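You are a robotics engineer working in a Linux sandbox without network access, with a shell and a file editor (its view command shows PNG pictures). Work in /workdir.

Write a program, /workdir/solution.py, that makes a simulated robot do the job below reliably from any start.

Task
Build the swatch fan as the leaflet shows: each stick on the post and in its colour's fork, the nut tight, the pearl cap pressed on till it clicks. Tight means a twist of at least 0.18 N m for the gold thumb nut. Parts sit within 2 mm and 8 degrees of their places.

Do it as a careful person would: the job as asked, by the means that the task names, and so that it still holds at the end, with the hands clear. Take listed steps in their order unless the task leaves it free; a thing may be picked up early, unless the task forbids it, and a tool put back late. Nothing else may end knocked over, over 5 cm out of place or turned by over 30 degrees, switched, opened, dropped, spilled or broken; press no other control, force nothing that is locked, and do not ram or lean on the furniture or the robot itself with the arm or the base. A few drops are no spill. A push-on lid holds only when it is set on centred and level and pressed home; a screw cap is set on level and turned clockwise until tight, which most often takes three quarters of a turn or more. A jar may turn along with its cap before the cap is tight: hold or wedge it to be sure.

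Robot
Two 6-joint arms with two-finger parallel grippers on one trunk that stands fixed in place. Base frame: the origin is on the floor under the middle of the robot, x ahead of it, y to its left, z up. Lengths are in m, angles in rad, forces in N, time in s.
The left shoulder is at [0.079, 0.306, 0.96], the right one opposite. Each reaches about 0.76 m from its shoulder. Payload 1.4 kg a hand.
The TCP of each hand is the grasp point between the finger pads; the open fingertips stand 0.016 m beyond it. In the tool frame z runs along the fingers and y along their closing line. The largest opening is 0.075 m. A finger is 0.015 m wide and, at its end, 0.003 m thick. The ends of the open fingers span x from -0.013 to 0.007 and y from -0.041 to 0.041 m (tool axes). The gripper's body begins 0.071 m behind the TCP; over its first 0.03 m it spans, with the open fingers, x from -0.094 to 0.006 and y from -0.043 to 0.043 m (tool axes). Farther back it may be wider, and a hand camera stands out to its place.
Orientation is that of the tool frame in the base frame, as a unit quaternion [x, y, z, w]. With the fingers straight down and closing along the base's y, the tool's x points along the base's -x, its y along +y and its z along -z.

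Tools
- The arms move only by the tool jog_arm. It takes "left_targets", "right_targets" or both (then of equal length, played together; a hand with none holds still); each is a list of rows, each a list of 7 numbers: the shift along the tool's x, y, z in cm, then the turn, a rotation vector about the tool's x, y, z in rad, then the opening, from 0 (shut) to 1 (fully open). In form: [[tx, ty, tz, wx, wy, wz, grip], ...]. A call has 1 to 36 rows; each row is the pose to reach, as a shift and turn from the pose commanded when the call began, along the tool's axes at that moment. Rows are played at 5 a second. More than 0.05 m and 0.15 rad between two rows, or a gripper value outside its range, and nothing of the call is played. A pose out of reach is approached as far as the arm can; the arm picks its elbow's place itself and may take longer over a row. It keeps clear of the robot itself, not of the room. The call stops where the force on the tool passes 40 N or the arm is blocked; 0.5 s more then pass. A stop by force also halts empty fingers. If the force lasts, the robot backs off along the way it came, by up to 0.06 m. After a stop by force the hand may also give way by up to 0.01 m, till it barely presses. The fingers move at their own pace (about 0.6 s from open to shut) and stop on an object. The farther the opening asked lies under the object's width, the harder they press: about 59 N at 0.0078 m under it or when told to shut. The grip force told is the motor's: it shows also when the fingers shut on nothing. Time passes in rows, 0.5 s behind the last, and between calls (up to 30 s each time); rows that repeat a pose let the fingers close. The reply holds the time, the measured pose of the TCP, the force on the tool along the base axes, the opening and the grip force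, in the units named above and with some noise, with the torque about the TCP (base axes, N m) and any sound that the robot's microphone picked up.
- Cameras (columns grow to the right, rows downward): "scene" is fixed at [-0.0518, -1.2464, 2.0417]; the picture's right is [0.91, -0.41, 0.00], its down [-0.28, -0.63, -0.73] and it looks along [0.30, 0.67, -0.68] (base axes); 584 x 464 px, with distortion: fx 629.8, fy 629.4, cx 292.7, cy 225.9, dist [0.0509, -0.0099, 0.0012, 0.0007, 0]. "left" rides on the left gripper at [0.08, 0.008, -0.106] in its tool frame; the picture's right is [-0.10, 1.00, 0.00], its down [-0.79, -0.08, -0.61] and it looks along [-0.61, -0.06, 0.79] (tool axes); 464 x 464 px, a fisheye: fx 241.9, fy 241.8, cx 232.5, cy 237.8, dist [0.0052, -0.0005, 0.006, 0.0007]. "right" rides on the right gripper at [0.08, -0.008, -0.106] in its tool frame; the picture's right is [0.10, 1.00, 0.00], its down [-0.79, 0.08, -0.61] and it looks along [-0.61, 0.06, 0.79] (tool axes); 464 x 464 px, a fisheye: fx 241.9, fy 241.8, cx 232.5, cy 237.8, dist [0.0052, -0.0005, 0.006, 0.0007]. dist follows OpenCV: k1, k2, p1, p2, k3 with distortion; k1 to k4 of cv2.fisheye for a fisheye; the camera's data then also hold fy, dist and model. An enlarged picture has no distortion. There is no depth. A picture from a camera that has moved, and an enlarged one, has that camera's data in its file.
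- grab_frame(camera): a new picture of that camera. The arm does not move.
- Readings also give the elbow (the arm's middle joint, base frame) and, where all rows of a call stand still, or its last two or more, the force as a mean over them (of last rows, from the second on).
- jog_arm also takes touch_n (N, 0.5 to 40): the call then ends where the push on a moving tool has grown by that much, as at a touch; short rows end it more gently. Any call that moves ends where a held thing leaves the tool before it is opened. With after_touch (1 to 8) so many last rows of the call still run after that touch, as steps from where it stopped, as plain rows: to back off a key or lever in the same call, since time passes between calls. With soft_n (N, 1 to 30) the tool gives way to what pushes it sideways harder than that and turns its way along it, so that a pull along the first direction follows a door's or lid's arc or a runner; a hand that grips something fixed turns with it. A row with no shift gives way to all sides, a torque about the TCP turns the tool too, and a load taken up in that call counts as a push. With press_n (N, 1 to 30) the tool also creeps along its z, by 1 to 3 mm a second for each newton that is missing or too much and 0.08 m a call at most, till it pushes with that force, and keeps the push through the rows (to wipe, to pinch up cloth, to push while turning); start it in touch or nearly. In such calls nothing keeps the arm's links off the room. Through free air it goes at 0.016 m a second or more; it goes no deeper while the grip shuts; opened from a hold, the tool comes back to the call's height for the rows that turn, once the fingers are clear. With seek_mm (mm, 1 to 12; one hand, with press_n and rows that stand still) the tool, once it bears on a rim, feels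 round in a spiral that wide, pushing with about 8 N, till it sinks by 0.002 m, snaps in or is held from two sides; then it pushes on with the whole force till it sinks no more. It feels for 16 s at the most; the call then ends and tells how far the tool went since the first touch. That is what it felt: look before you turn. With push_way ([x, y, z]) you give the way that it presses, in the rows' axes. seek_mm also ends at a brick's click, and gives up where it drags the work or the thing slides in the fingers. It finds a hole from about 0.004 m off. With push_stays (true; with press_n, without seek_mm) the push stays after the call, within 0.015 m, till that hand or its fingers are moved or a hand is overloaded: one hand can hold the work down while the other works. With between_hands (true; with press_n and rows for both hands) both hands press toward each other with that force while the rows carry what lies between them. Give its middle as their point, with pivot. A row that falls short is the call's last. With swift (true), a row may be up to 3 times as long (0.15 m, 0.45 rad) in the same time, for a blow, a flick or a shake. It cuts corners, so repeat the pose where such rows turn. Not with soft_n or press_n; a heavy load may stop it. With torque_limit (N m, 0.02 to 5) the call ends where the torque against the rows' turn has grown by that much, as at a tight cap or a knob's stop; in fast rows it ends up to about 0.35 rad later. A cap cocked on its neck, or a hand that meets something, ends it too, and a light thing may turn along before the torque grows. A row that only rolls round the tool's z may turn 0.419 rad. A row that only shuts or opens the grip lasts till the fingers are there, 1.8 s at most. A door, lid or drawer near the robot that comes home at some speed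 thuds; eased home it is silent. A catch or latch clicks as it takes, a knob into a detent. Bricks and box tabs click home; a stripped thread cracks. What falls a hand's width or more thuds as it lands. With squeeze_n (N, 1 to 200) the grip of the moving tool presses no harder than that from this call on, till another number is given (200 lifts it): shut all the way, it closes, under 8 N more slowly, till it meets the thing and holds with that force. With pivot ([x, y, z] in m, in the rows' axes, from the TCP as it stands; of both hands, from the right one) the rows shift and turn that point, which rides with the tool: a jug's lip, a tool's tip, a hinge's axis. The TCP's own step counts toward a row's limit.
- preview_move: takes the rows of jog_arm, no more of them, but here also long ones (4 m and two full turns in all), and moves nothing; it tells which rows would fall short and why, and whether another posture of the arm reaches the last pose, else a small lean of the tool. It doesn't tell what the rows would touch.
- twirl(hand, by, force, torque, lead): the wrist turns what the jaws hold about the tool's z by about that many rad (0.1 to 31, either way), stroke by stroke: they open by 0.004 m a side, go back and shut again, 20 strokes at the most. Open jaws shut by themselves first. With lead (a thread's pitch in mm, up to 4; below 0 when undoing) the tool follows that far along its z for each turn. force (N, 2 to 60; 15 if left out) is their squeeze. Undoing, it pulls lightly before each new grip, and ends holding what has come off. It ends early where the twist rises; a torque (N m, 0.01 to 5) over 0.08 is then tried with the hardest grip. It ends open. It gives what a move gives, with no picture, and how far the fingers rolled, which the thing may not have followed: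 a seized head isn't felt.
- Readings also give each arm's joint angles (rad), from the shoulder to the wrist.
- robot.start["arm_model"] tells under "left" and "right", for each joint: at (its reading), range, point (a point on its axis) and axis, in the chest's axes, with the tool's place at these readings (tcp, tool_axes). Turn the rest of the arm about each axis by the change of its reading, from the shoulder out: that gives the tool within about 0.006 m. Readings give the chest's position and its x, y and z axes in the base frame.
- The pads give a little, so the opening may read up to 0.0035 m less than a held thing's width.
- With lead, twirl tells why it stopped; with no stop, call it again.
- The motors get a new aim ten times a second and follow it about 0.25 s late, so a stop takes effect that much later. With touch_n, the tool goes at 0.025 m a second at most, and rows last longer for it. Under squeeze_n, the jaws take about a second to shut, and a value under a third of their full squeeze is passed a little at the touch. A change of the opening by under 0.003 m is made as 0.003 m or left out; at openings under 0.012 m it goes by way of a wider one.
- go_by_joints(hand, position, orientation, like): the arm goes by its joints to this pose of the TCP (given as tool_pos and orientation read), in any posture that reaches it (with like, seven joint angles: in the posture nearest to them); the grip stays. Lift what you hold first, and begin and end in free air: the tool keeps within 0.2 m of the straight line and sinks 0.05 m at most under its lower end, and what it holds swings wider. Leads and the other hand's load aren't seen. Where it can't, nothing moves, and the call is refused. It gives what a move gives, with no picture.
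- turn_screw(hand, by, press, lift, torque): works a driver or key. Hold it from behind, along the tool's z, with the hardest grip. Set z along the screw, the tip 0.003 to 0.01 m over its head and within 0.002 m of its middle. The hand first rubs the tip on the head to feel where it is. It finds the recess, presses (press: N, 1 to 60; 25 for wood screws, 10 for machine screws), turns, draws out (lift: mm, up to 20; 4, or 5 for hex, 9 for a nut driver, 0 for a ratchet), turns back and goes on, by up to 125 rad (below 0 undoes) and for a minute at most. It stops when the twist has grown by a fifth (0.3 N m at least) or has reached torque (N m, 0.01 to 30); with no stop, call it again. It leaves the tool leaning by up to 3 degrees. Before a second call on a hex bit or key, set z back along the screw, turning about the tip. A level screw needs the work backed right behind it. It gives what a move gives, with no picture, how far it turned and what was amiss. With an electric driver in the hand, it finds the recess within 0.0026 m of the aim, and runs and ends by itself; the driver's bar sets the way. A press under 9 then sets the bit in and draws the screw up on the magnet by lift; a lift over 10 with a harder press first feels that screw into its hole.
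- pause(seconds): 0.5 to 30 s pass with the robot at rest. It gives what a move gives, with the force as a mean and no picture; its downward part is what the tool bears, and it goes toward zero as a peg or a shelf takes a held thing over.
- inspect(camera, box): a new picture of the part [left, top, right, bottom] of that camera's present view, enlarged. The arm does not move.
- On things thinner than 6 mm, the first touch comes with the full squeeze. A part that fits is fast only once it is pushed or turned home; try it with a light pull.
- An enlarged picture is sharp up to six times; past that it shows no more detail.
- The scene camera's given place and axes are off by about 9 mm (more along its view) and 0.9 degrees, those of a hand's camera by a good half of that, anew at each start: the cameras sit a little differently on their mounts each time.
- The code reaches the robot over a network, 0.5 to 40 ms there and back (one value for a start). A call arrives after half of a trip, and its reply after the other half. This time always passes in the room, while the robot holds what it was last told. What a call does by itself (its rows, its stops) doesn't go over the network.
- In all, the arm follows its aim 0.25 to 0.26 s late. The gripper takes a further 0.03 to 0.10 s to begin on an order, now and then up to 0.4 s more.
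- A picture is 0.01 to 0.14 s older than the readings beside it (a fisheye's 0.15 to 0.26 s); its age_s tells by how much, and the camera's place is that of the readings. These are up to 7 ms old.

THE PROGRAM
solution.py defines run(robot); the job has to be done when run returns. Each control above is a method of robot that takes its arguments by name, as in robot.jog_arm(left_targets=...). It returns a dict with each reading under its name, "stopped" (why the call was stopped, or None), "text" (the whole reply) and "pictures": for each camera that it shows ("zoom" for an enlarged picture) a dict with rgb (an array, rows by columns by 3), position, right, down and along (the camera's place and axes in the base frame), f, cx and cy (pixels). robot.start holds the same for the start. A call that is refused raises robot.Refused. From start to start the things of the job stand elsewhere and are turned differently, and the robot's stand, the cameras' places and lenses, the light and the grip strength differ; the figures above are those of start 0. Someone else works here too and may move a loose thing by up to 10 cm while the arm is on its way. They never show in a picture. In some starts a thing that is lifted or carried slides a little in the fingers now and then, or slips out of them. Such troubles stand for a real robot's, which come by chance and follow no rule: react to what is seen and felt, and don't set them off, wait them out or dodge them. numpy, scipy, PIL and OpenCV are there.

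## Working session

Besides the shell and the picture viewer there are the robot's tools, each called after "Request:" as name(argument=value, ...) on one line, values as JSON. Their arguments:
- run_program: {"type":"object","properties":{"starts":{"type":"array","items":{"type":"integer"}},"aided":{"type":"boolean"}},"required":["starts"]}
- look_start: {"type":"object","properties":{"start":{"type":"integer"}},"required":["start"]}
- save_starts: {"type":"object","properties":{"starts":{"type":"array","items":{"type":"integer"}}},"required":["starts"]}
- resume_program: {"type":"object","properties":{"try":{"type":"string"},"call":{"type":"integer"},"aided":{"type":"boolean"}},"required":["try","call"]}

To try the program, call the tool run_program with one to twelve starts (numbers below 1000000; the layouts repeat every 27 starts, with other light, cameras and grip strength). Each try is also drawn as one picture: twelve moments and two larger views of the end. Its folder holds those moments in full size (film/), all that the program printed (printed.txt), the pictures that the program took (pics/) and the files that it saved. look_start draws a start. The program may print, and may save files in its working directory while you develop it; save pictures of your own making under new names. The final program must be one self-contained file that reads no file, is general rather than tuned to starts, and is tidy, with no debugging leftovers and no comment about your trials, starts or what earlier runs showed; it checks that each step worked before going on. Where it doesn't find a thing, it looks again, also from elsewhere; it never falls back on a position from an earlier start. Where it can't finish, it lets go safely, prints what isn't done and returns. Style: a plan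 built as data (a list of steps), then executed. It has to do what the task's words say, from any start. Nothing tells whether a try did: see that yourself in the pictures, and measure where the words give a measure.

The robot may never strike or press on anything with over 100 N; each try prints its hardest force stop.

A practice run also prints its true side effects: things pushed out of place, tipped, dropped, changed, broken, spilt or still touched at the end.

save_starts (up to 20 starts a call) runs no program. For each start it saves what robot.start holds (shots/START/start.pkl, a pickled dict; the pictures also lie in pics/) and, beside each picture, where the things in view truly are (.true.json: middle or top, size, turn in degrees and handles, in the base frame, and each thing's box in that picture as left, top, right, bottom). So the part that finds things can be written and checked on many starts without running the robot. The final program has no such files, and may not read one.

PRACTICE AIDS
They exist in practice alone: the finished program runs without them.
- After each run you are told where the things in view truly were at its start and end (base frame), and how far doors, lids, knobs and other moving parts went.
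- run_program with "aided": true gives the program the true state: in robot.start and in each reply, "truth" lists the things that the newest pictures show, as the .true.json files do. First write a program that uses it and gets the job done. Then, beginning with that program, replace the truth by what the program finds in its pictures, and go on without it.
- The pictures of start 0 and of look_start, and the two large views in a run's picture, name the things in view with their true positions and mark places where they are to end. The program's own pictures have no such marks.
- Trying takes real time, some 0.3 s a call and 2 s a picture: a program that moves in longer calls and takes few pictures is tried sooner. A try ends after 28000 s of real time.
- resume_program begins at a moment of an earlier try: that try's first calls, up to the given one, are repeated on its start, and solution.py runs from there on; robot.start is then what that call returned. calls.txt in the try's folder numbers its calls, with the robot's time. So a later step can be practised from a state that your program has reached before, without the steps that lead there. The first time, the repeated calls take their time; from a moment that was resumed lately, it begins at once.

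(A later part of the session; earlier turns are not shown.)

```bash
cd /workdir; cat src/70_hub.py
```

```text
    # ------------------------------------------------------------ cover, nut and cap: finding and fetching

    def take_stock(self):
        """Notes what lies on the table now that the sticks are gone."""
        views = [self.survey(self.use(arm), number) for arm, number in zip(self.arms[:1] + 3 * self.arms[1:], (0, 1, 3, 0))]
        self.seek_stand((2, 0.5), views[1:])
        self.obstacles = clutter(views, self.stand, self.front, self.laid)

    def seek_part(self, part):
        """Looks for a part all over the table.  What only may be the part is kept for the end."""
        area, found = Area((self.front, WORK_X[1]), WORK_Y, 2 * MM), []
        for number, side in ((0, 1), (2, 1), (4, 1), (3, 1), (1, 1), (0, 0), (2, 0), (4, 0), (3, 0), (1, 0)):
            arm = self.use(self.arms[side])
            for place, score in round_spots(self.survey(arm, number), part, area, 5):
                if score > 0.3 and min(norm(place[:2] - each.chain.points[0, :2]) for each in self.arms) < 0.64:
                    zoom = arm.look(place, 80 * MM)
                    fit, = find_part([zoom], part, [place], 5)
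                    note('  spot', part.name, place * 1e3, score, quality(zoom, part, fit), is_part(zoom, part, fit))
                    if is_part(zoom, part, fit):
                        place = zoom.at_height(fit.pose[:3, 3], (place[2] + fit.pose[2, 3]) / 2)
                        found.append((score + quality(zoom, part, fit), place))
                        if found[-1][0] > 1.3:
                            self.parts[part] = place
                            return
        if not found:
            raise Trouble(f"the {part.name} is nowhere to be seen")
        self.parts[part] = max(found, key=lambda pair: pair[0])[1]

    def measure(self, part):
        """How a part lies, from two close views.  Returns its pose and the views."""
        for _ in range(3):
            if part not in self.parts:
                self.seek_part(part)
            place = self.parts.pop(part)
            arm = self.use(min(self.arms, key=lambda arm: norm(place[:2] - arm.chain.points[0, :2])))
            yaws = arm.chain.bearing(place) + span(75, 15) * DEG
            poses, settings = viewpoints(arm, place, yaws, [10, 20, 30, 40], [0.2, 0.24, 0.29, 0.35], 0.08)
            if not len(poses):
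                raise Trouble(f"the {part.name} is out of reach")
            cost = 3 * settings[:, 2] + 0.6 * np.abs(settings[:, 1] - 25 * DEG) + self.whims(len(poses))
            sights = unit((poses @ arm.mount)[:, :3, 3] - place)
            merits = np.minimum(norm(sights[:, None] - sights), 0.85) - cost[:, None] - cost
            views = []
            for index in np.unravel_index(merits.argmax(), merits.shape):
                arm.travel(poses[index], FULL_OPENING)
                views.append(arm.look(place, 90 * MM))
            fits = find_part(views, part, [place, place], 10)
            pose = sighted_from(views, fits)
            note('  measured', part.name, pose[:3, 3] * 1e3, 'tilt', [round(tilt_of(f.pose) / DEG) for f in fits], [round(quality(v, part, f), 2) for v, f in zip(views, fits)])
            if any(is_part(view, part, fit) for view, fit in zip(views, fits)):
                self.parts[part] = pose[:3, 3]
                if min(quality(view, part, fit) for view, fit in zip(views, fits)) > 0.35:
                    return pose, views
        raise Trouble(f"it cannot be made out how the {part.name} lies")

    def headroom(self, poses):
        """How far the gripper's body and the camera stay above what is on the table."""
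        points = carry(poses, HAND)
        things = cKDTree(np.vstack([self.obstacles, [[9, 9]]])).query(points[..., :2])[0]
        post = norm(points[..., :2] - self.stand[:2, 3])
        ground = np.select([post < 25 * MM, post < 135 * MM, things < 12 * MM], [PIN_TOP, 46 * MM, 21 * MM], 0)
        return (points[..., 2] - TABLE - ground).min(-1)

    def best_grip(self, part, pose, views, failed):
        """The arm and the tool's pose with which to take a part, so that it can be stood up if need be."""
        axis = pose[:3, 2]
        yaws = span(175, 7) * DEG
        if tilt_of(pose) < UPRIGHT:
            axis = np.array([0, 0, 1.0])
        elif norm(axis[:2]) > 0.2:
            yaws = np.arctan2(axis[1], axis[0]) + np.add.outer([0, np.pi], span(10, 10) * DEG).ravel()
        cost = 3 * footing(views, part, pose, yaws) + sum(np.exp(-(np.sin(yaws - yaw) / 0.4) ** 2) for yaw in failed)
        tries = grid(np.arange(len(yaws)), TILTS)
        yaw, pitch, cost = yaws[tries[:, 0].astype(int)], tries[:, 1], cost[tries[:, 0].astype(int)]
        grips = part_grip(part, pose, yaw, pitch)
        tilts = np.arccos(np.clip((axis @ grips[:, :3, :3]) @ downward((0, 0, 0), 0, TILTS)[:, 2, :3].T, -1, 1))
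        cost += (tilts / 0.8 + (TILTS / 2) ** 2).min(1) + (pitch / 2) ** 2 + 0.4 * (np.abs(pitch) > DEG)
        cost += 30 * np.maximum(12 * MM - self.headroom(grips), 0) + self.whims(len(grips))
        options = []
        for arm in self.arms:
            room = np.minimum(arm.room(grips), arm.room(raised(grips, 55 * MM)) + 0.03)
            costs = np.where((room > 0.04) & (self.headroom(grips) > -3 * MM), cost - np.minimum(room, 0.25), np.inf)
            options.append((costs.min() + 0.2 * (arm.side == "left"), arm, costs.argmin()))
        least, arm, best = min(options, key=lambda option: option[0])
        note('  grip', arm.side, 'yaw', round(yaw[best] / DEG), 'pitch', round(pitch[best] / DEG), 'cost', least, 'footing', footing(views, part, pose, yaw[best:best + 1]), 'headroom', self.headroom(grips[best]))
        if not np.isfinite(least):
            raise Trouble(f"the {part.name} is out of reach")
        return arm, yaw[best], pitch[best]

    def take_part(self, arm, part, pose, yaw, pitch):
        """Grips and lifts the part.  Returns its pose in the hand, or None."""
        opening = 2 * part.radius + 9 * MM
        self.use(arm).travel(raised(part_grip(part, pose, yaw, pitch), 30 * MM), opening)
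        for done in range(4):
            view = arm.look(pose[:3, 3], 65 * MM)
            fit = fit_part(view, part, pose, 4 if done else 7, (1.5, 4))
            if not is_part(view, part, fit, 0.45):
                note('  not seen', quality(view, part, fit))
                return None
            pose = frame(pose[:3, :3], view.at_height(fit.pose[:3, 3], pose[2, 3]))
            off = gap(view.tool, part_grip(part, pose, yaw, pitch))[:3]
            note('  at part', quality(view, part, fit), off * 1e3, 'depth', (fit.pose[2, 3] - pose[2, 3]) * 1e3)
            if norm(off) < 1.6 * MM or done == 3:
                break
            (arm.settle if off[2] < -10 * MM or off[2] > -2 * MM else arm.ease)(part_grip(part, pose, yaw, pitch))
        if norm(off) > 3 * MM:
            return None
        arm.grip(0)
        note('  width', arm.width)
        if not part.fills(arm.width):
            arm.grip(opening)
            return None
        self.load = Load(arm, arm.aimed, opening)
        del self.parts[part]
        held = inv(view.tool) @ pose
        held[1, 3] = 0
        arm.move(raised(arm.aimed, 25 * MM), step=8 * MM)
        return held

    def see_held(self, arm, part, held):
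        """The part's pose in the hand, which may have changed."""
        if not part.fills(arm.width):
            raise Trouble(f"the {part.name} slipped out of the fingers")
        view = arm.look(carry(arm.pose, held[:3, 3]), 60 * MM)
        pose = view.tool @ held
        fit = refine([view], part.model, pose, spread(1.5, 1.5, 1.5, 1), 1.2 * MM)
        if quality(view, part, fit) < 0.7:
            others = [fit_part(view, part, pose, 4, (1.5, 5)), *find_part([view], part, [pose[:3, 3]], 7)]
            fit = max([fit] + [other for other in others if other.pose[:3, 2] @ pose[:3, 2] > 0.6],
                      key=lambda one: quality(view, part, one) + 0.27 * (one is fit))
        seen = inv(view.tool) @ fit.pose
        note('    held', quality(view, part, fit), seen[:3, 3] * 1e3, seen[:3, 2], 'was', held[:3, 3] * 1e3)
        if quality(view, part, fit) < 0.58:
            return held
        sight = unit(seen[:3, 3] - arm.camera_on_tool()[:3, 3])
        slide = seen[:3, 3] - held[:3, 3]
        across = slide - sight * (slide @ sight)
        turned = norm(seen[:3, 2] - held[:3, 2]) > 4.5 * DEG
        return frame((seen if turned else held)[:3, :3], held[:3, 3] + (across if norm(across) < 1.5 * MM else slide))

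    def stand_up(self, arm, part, held):
        """Sets the held part down on the bare table, as upright as the hand can turn it."""
        places = grid(np.arange(self.front + 0.04, 0.5, 0.01), arm.sign * np.arange(0.04, 0.43, 0.01))
        free = cKDTree(np.vstack([self.obstacles, [[9, 9]]])).query(places)[0]
        free = np.min([free, norm(places - self.stand[:2, 3]) - 0.14, places[:, 0] - self.front], 0)
        away = norm(places - arm.chain.points[0, :2])
        places = places[np.argsort(np.abs(away - 0.36) - 6 * np.minimum(free, 0.055))[:12]]
        tries = grid(np.arange(len(places)), span(60, 20) * DEG, TILTS)
        places, pitch = places[tries[:, 0].astype(int)], tries[:, 2]
        poses = downward((0, 0, 0), arm.chain.bearing(places) + tries[:, 1], pitch)
        poses[:, :2, 3] = places - (poses @ held)[:, :2, 3]
        poses[:, 2, 3] = TABLE - carry(poses, np.vstack([carry(held, part.hull[::5]), FINGERTIP]))[..., 2].min(1)
        tilts = np.arccos(np.clip((poses @ held)[:, 2, 2], -1, 1))
        room = np.minimum(arm.room(poses), arm.room(raised(poses, 55 * MM)) + 0.03)
        cost = tilts / 0.8 + (pitch / 2) ** 2 + 0.1 * np.abs(tries[:, 1]) + 0.005 * tries[:, 0] - np.minimum(room, 0.2)
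        cost += 30 * np.maximum(12 * MM - self.headroom(poses), 0) + 100 * (room < 0.04)
        best = poses[cost.argmin()]
        note('  stand up at', best[:3, 3] * 1e3, 'pitch', round(pitch[cost.argmin()] / DEG), 'tilt', tilts[cost.argmin()] / DEG, 'cost', cost.min(), 'headroom', self.headroom(best))
        self.load = self.load._replace(place=best)
        self.parts[part] = (best @ held)[:3, 3]
        self.put_back()

    def fetch(self, part):
        """Gets the part into a hand, both upright.  Returns the arm and the part's pose in the hand."""
        failed = []
        for _ in range(9):
            pose, views = self.measure(part)
            if part is COVER and pose[2, 2] < 0:
                pose = pose @ turn("x", np.pi)
            if tilt_of(pose) < UPRIGHT:
                pose = shift(*pose[:3, 3])
            arm, yaw, pitch = self.best_grip(part, pose, views, failed)
            ready = tilt_of(pose) < UPRIGHT and abs(pitch) < DEG
            if ready and self.bring_post(arm):
                continue
            held = self.take_part(arm, part, pose, yaw, pitch)
            if held is None:
                failed.append(yaw)
                arm.rise()
                continue
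            held = self.see_held(arm, part, held)
            if ready and held[2, 2] < -np.cos(UPRIGHT):
                return arm, held
            self.stand_up(arm, part, held)
            failed = []
        raise Trouble(f"the {part.name} could not be picked up")

    # ------------------------------------------------------------ cover, nut and cap: fitting

    def post(self, height):
        return np.r_[self.stand[:2, 3], self.stand[2, 3] + height]

    def bring_post(self, arm):
        """Slides the stand nearer if this arm's upright hand has little play over the post.  Tells if it did."""
        if len(arm.yaws(self.post(PIN_TOP))) > 15:
            return False
        place = self.free_place([arm])
        if norm(place - self.stand[:2, 3]) > 12 * MM:
            self.move_stand(turn("z", yaw_of(self.stand), (*place, TABLE)))
            return True
        if len(arm.yaws(self.post(PIN_TOP))) < 2:
            raise Trouble("the post is out of reach")
        return False

    def see_stand(self, arm, reach):
        """Finds the stand in this arm's view.  Returns how far it is from where it was."""
        for _ in range(2):
            view = arm.look()
            fit = fit_stand(view, self.stand, self.laid, reach)
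            if not is_stand(fit, self.laid):
                fit = find_stand(view, self.laid, (1.5, 0.3), [self.stand[:2, 3]])
            if fit:
                break
        else:
            raise Trouble("the stand is not where it was")
        moved, self.stand = norm(gap(self.stand, fit.pose)[:2]), fit.pose
        note('    stand', round(fit.support, 2), self.stand[:3, 3] * 1e3, yaw_of(self.stand) / DEG)
        return moved

    def height_on_post(self, arm, part):
        """The height of the part's foot over the table if it is on the post, else None."""
        for _ in range(2):
            target = self.post(60 * MM)
            bearing = arm.chain.bearing(target)
            poses, settings = viewpoints(arm, target, bearing + span(60, 15) * DEG, range(10, 41, 5), [0.19, 0.22, 0.26])
            if not len(poses):
                raise Trouble("the post is out of reach")
            cost = np.abs(settings - [bearing, 25 * DEG, 0.19]) @ [0.3, 1, 5] + self.whims(len(poses))
            self.use(arm).travel(poses[cost.argmin()], FULL_OPENING)
            if self.see_stand(arm, 8) < 15 * MM:
                break
        view = arm.look(self.post(65 * MM), 75 * MM)
        heights = np.arange(-2, (PIN_TOP - part.home) / MM + 2, 0.5)
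        pose = shift(*self.post(part.home + part.height / 2))
        pose = search(view, part.model, pose, nudges(span(1, 1), heights), 0.6 * MM)[0]
        fit = refine([view], part.model, pose, spread(1, 2, 1, 1), 1.2 * MM)
        toward = unit((view.eye - pose[:3, 3])[:2])
        beyond = (fit.pose[:2, 3] - self.stand[:2, 3]) @ toward / ((view.eye - fit.pose[:3, 3])[:2] @ toward)
        height = (fit.pose[:3, 3] - beyond * (view.eye - fit.pose[:3, 3]))[2] - self.stand[2, 3] - part.height / 2
        note('  on post', part.name, quality(view, part, fit), 'height', height * 1e3, (fit.pose[:3, 3] - self.post(part.height / 2)) * 1e3, tilt_of(fit.pose) / DEG)
        return height if is_part(view, part, fit, 0.5) else None

    def over_post(self, held, yaw, height, part, aside=(0, 0, 0)):
        """The tool's pose that holds the part upright over the post, its foot at that height."""
        lean = np.arctan2(held[0, 2], -held[2, 2])
        return downward(self.post(height + part.height / 2) + aside, yaw, lean) @ shift(*-held[:3, 3])

    def foot(self, arm, part, held):
        """Where the held part's underside is, from the foot of the post."""
        return carry(arm.pose, held[:3, 3]) - self.post(part.height / 2)

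    def yaw_over_post(self, arm, part):
        """The hand's yaw for fitting a part; the nut needs play to be turned in."""
        yaws = arm.yaws(self.post(PIN_TOP))
        if not len(yaws):
            raise Trouble("the post is out of reach")
        return yaws[len(yaws) * 3 // 4] if part is NUT else yaws[len(yaws) // 2]

    def check_stand(self, arm, reach=0):
        """Makes sure that the stand is still under the hand."""
        if self.see_stand(arm, reach) > 6 * MM:
            raise Trouble("the stand is not where it was")

    def thread_on(self, part):
        """Fetches the part and feels it onto the pin.  Returns the arm, the part's pose in the hand and the yaw."""
        arm, held = self.fetch(part)
        for each in self.arms:
            each.heard = ""
        for _ in range(3):
            yaw = self.yaw_over_post(arm, part)
            arm.travel(self.over_post(held, yaw, PIN_TOP + 16 * MM, part))
            held = self.see_held(arm, part, held)
            if self.see_stand(arm, 8) < 15 * MM:
                break
        for count in range(6):
            aside = 5 * MM * heading(yaw + np.pi / 2) * (count % 3 == 0)
            arm.settle(self.over_post(held, yaw, PIN_TOP + 6 * MM, part, aside), step=6 * MM)
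            self.check_stand(arm)
            held = self.see_held(arm, part, held)
            if held[2, 2] > -np.cos(12 * DEG):
                raise Trouble(f"the {part.name} has turned in the fingers")
            path = arm.line(self.over_post(held, yaw, PIN_TOP - 5 * MM, part, aside), 1.2 * MM)
            arm.grope(path + 2 * path[-1:], 0.7)
            self.check_stand(arm)
            note('  landed', self.foot(arm, part, held) * 1e3, arm.force)
            if aside.any():
                held = self.touched(arm, part, held)
            elif self.feel(arm, part, held, yaw):
                self.check_stand(arm)
                self.load = None
                return arm, held, yaw
        raise Trouble(f"the {part.name} does not go onto the pin")

    def touched(self, arm, part, held):
        """The pose in the hand of a part that rests on the pin's top: that tells how far from the camera it is."""
        over = np.clip(self.foot(arm, part, held)[2] - PIN_TOP, -3 * MM, 3 * MM)
        sight = unit(held[:3, 3] - arm.camera_on_tool()[:3, 3])
        return shift(*sight / sight[2] * over) @ held

    def feel(self, arm, part, held, yaw):
        """Slides the part lightly over the pin's top in a spiral.  Tells if it sank onto the pin."""
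        lead = np.zeros(3)
        for count in range(17):
            foot = self.foot(arm, part, held)
            note('  feel', count, rot([0, 0, -yaw]) @ foot * 1e3, rot([0, 0, -yaw]) @ lead * 1e3, arm.force)
            if foot[2] < PIN_TOP - 1.5 * MM:
                arm.ease(self.over_post(held, yaw, PIN_TOP - 8 * MM, part, foot * [1, 1, 0]))
                if self.foot(arm, part, held)[2] < PIN_TOP - 3 * MM:
                    return True
            lead = np.clip(lead - 0.3 * foot * [1, 1, 0], -3 * MM, 3 * MM)
            along = count + np.arange(1, 11) / 10
            spiral = lead + (1.5 + 0.27 * along[:, None]) * MM * heading(2.5 * along)
            arm.grope(arm.follow(self.over_post(held, np.full(10, yaw), PIN_TOP - 4 * MM, part, spiral)))
        return False

    def grip_on_post(self, part, height):
        """Takes hold of a part that is on the post.  Returns the arm, the part's pose in the hand and the yaw."""
        arm = self.arms[1]
        yaw, held = self.yaw_over_post(arm, part), turn("y", np.pi, (0, 0, TIP - part.bite + MM))
        arm.travel(self.over_post(held, yaw, PIN_TOP + 12 * MM, part), 2 * part.radius + 12 * MM)
        self.check_stand(arm, 5)
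        arm.settle(self.over_post(held, yaw, height, part))
        arm.grip(0)
        return arm, held, yaw

    def mount(self, part, lower, highest):
        """Gets the part onto the post, where an earlier try may have left it, and has it lowered to its height."""
        height = self.height_on_post(self.arms[1], part) if self.again else None
        if height is None or height > highest or (part is CAP and not self.clicked()):
            arm, held, yaw = self.thread_on(part) if height is None else self.grip_on_post(part, height)
            lower(arm, held, yaw)
            self.release(arm, 2 * part.radius + 14 * MM)
            height = self.height_on_post(arm, part)
        if height is None or height > highest:
            raise Trouble(f"the {part.name} is not down on the post")

    def release(self, arm, opening):
        """Takes all push off what is held, and opens the fingers."""
        if norm(gap(arm.pose, arm.aimed)[:3]) > 5 * MM:
            arm.go(arm.line(arm.pose, 8 * MM))
        arm.grip(opening)

    def fit_cover(self):
        """Lowers the cover onto the sticks."""
        def lower(arm, held, yaw):
            arm.ease(self.over_post(held, yaw, COVER.home, COVER))

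        self.mount(COVER, lower, COVER.home + 3 * MM)

    def start_nut(self):
        """Lowers the nut to the thread and turns it in under a light push."""
        def lower(arm, held, yaw):
            arm.ease(self.over_post(held, yaw, THREAD_TOP - 7 * MM, NUT))
            note('  nut at', self.foot(arm, NUT, held) * 1e3)
            last = min(arm.yaws(self.post(PIN_TOP)), default=yaw)
            yaws = np.r_[np.arange(yaw, last, -0.12), last]
            arm.play(arm.follow(self.over_post(held, yaws, THREAD_TOP - 7 * MM, NUT)), torque_limit=0.15)

        self.mount(NUT, lower, THREAD_TOP + 3 * MM)

    def tighten_nut(self):
        """Runs the nut down stroke by stroke, until it takes the twist that is asked for."""
        arm = max(self.arms[::-1], key=lambda arm: len(arm.yaws(self.post(PIN_TOP))))
        self.bring_post(arm)
        if self.height_on_post(arm, NUT) is None:
            raise Trouble("the thumb nut is not seen on the post")
        yaws = arm.yaws(self.post(PIN_TOP))
        if len(yaws) < 6:
            raise Trouble("the hand has no room to turn the nut")
        height = THREAD_TOP + 2.5 * MM + TIP
        arm.travel(downward(self.post(height + 30 * MM), yaws[-1]), 42 * MM)
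        self.check_stand(arm, 5)
        arm.settle(downward(self.post(height), yaws[-1]))
        stroke = np.linspace(yaws[-1], yaws[0], int((yaws[-1] - yaws[0]) / 0.14) + 2)
        idle = [0.05]
        for count in range(int(70 / (yaws[-1] - yaws[0]))):
            arm.grip(0)
            if not NUT.fills(arm.width):
                raise Trouble("the fingers missed the thumb nut")
            push = 6 * MM if count < 2 else MM
            stopped = arm.play(arm.follow(downward(self.post(height - push), stroke)), torque_limit=0.12)
            note('  stroke', count, bool(stopped), (arm.pose[:3, 3] - self.post(height)) * 1e3, arm.twist, arm.reply['time'])
            if not stopped:
                idle.append(arm.twist)
            tight = stopped and self.wring(arm, height, stroke, np.clip(np.median(idle), 0.02, 0.12))
            self.release(arm, 42 * MM)
            if tight:
                break
            back = np.linspace(self.yaw_on(arm, stroke), stroke[0], 15)[1:]
            if arm.play(arm.follow(downward(self.post(height), np.r_[back, back[-1], back[-1]])), swift=True):
                raise Trouble("the hand was stopped at the nut")
        else:
            raise Trouble("the thumb nut does not come tight")
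        height = self.height_on_post(arm, NUT)
        if height is None or height > NUT.home + 1.5 * MM:
            raise Trouble("the thumb nut has not come down on the cover")

    @staticmethod
    def yaw_on(arm, stroke):
        """The yaw that the upright hand is aimed at, counted as in the stroke."""
        return stroke.mean() + wrap(yaw_of(arm.aimed) + np.pi - stroke.mean())

    def wring(self, arm, height, stroke, friction):
        """Turns the gripped nut on in small steps, bearing down so that the stand stays.  Tells if it got tight."""
        yaw, twists = self.yaw_on(arm, stroke), [0, 0]
        while yaw > stroke[-1] and (len(twists) < 10 or np.median(twists[-5:]) > 0.05):
            yaw -= 0.05 if min(twists[-2:]) < 0.5 * TIGHT else 0.025
            push = min(10 + 2 * len(twists), 40) * MM
            arm.move(downward(self.post(height - push), yaw), step=6 * MM)
            twists.append(arm.twist - friction)
            note('    wring', yaw / DEG, (arm.aim - arm.bias - arm.joints)[5] / DEG, arm.twist, arm.reply[arm.side + '_ft_force'], (arm.pose[:3, 3] - self.post(height)) * 1e3)
            if min(twists[-3:]) > TIGHT:
                return True
        return False

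    def clicked(self):
        return any(word in arm.heard for arm in self.arms for word in ("click", "snap"))

    def fit_cap(self):
        """Presses the cap on, a little harder at a time, until it is heard to click."""
        def press(arm, held, yaw):
            for depth in np.arange(20, 125, 12) * MM:
                home = self.clicked()
                arm.move(self.over_post(held, yaw, PIN_TOP - depth, CAP), step=5 * MM)
                note('  press', depth * 1e3, self.foot(arm, CAP, held) * 1e3, arm.force, arm.heard)
                if home or arm.force[2] > 32:
                    break

        self.mount(CAP, press, CAP.home + 1.5 * MM)
        if not self.clicked():
            raise Trouble("the pearl cap has not clicked home")

    # ------------------------------------------------------------ when something goes wrong

    def put_back(self):
        """Lays down what a hand holds."""
        arm, place, opening = self.load
        if arm.width > 4 * MM:
            arm.travel(raised(place, 20 * MM))
            arm.ease(place)
        self.load = None
        arm.grip(opening)
        arm.move(raised(arm.aimed, 20 * MM), step=8 * MM)

    def let_go(self):
        """Leaves both hands empty and up in the air."""
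        if self.load:
            try:
                self.put_back()
            except (Trouble, self.robot.Refused):
                self.load = None
        for arm in self.arms:
            if not arm.parked:
                if not arm.opening:
                    self.release(arm, arm.width + 12 * MM)
                arm.rise()
```

```bash
cd /workdir; tools/build.sh; cat tools/build.sh; cat src/90_dev.py; cat src/80_plan.py; ls dev/hook.py dev/resume.txt; cat dev/resume.txt
```

```text
2247 solution.py
#!/bin/bash
cd /workdir
if [ "$1" = final ]; then cat src/[1-8]*.py | grep -v '^ *note(' > solution.py; else cat src/[1-9]*.py > solution.py; fi
python3 -m py_compile solution.py && wc -l solution.py


# ---- dev tail
import pickle, traceback, glob, io, os, time as _time
np.set_printoptions(precision=2, suppress=True, linewidth=220)
_OUT = open('out.txt', 'w'); _LOG = []; _STATE = {}
class _P(pickle.Pickler):
    def persistent_id(s, o):
        if isinstance(o, type) and globals().get(o.__name__) is o and o.__module__ == Job.__module__: return o.__name__
        if isinstance(o, _Rec): return '_robot'
        if isinstance(o, Part): return next(k for k in ('COVER', 'NUT', 'CAP') if globals()[k] is o)
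class _U(pickle.Unpickler):
    def persistent_load(s, n): return _STATE['robot'] if n == '_robot' else globals()[n]
def note(*a):
    n = sum(1 for e in _LOG if e[2].get('pictures'))
    if isinstance(a[0], str) and a[0] == 'TROUBLE': print(*a)
    if isinstance(a[0], str) and a[0] == 'DONE':
        job = a[2]; a = a[:2]
        last = _LOG[-1][2]
        with open(f'snap_{len(_LOG) - 1 + _STATE.get("base", 0):04d}.pkl', 'wb') as f:
            _P(f).dump((job, a[1], _STATE['robot'].start, len(_LOG) - 1 + _STATE.get('base', 0), _STATE.get('reading')))
    _OUT.write(f'[{len(_LOG) - 1}/{n - 1}] ' + ' '.join(('%.4g' % x if isinstance(x, float) else str(x)) for x in a) + '\n'); _OUT.flush()
class _Rec:
    def __init__(s, robot): s._r = robot; s.start = robot.start; s.Refused = robot.Refused; _LOG.append(('start', {}, robot.start))
    def __getattr__(s, name):
        def call(**kw):
            try: r = getattr(s._r, name)(**kw)
            except s.Refused as e:
                note('REFUSED', name, e); _LOG.append((name, kw, {'refused': str(e)})); raise
            _LOG.append((name, kw, r))
            x = [l for l in r.get('text', '').split('\n') if not l.startswith(('left_', 'right_', 'chest', 'time:')) and 'joints allow' not in l and l.strip()]
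            if name not in ('grab_frame', 'inspect') and (x or r.get('stopped')): note('   >>', name, r.get('stopped') or '', ' | '.join(x)[:500])
            return r
        return call
_run, _Job, _plan = run, Job, plan
def run(robot):
    global plan
    rec = _STATE['robot'] = _Rec(robot); t0 = _time.time()
    try:
        if os.path.exists('/workdir/dev/resume.txt') and robot.start.get('time', 1) > 0.5:
            job, done, start, base, _ = _U(open(open('/workdir/dev/resume.txt').read().strip(), 'rb')).load()
            rec.start = start; _STATE['base'] = base; _STATE['resumed'] = job
            fresh = Job(rec)
            for k, v in fresh.__dict__.items(): job.__dict__.setdefault(k, v)
            for a, b in zip(job.arms, fresh.arms):
                for k, v in b.__dict__.items(): a.__dict__.setdefault(k, v)
            def plan(j):
                j.__dict__ = job.__dict__
                steps = _plan(j)
                return steps[[s[0] for s in steps].index(done) + 1:]
        if os.path.exists('/workdir/dev/hook.py'): exec(open('/workdir/dev/hook.py').read(), globals())
        _run(rec)
    except Exception:
        note(traceback.format_exc()); print(traceback.format_exc()[-300:])
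    finally:
        note('END real', _time.time() - t0, 'cpu', _time.process_time())
        pickle.dump(_LOG, open('log.pkl', 'wb'))


# ---------------------------------------------------------------- the plan

def plan(job):
    """The steps: a name, what to call, and its arguments."""
    return [
        ("find the fingertips", job.learn_hands),
        ("calibrate the arms", job.calibrate),
        ("find the sticks", job.find_sticks),
        ("bring the stand within reach", job.face_stand, range(5)),
        *[(f"lay the {NAMES[number]} stick", job.lay_stick, number) for number in range(5)],
        ("turn the stand", job.face_stand, range(5, 10)),
        *[(f"lay the {NAMES[number]} stick", job.lay_stick, number) for number in range(5, 10)],
        ("look over the table", job.take_stock),
        ("put on the hub cover", job.fit_cover),
        ("put on the thumb nut", job.start_nut),
        ("tighten the thumb nut", job.tighten_nut),
        ("press on the pearl cap", job.fit_cap),
    ]


def attempt(job, step, arguments, tries=5):
    """Does a step, and does it again if it fails.  Returns the last trouble, or None."""
    for count in range(tries):
        job.again = count > 0
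        try:
            if job.again:
                job.let_go()
                if job.front is not None:
                    job.look_at_stand(job.arms[count % 2])
            step(*arguments)
            return None
        except (Trouble, job.robot.Refused) as trouble:
            last = trouble
            note('TROUBLE', trouble)
    return last


def run(robot):
    job = Job(robot)
    steps = plan(job)
    for index, (name, step, *arguments) in enumerate(steps):
        trouble = attempt(job, step, arguments)
        if trouble:
            print(f"Stopped because {trouble}. Not done: {'; '.join(left[0] for left in steps[index:])}.")
            break
        note('DONE', name, job)
    for last_step in (job.let_go, *(arm.park for arm in job.arms)):
        try:
            last_step()
        except (Trouble, robot.Refused) as trouble:
            print(f"The hands may not be clear: {trouble}.")
dev/resume.txt
/workdir/runs/014_start6/snap_0336_0.00.pkl
ls: cannot access 'dev/hook.py': No such file or directory
```

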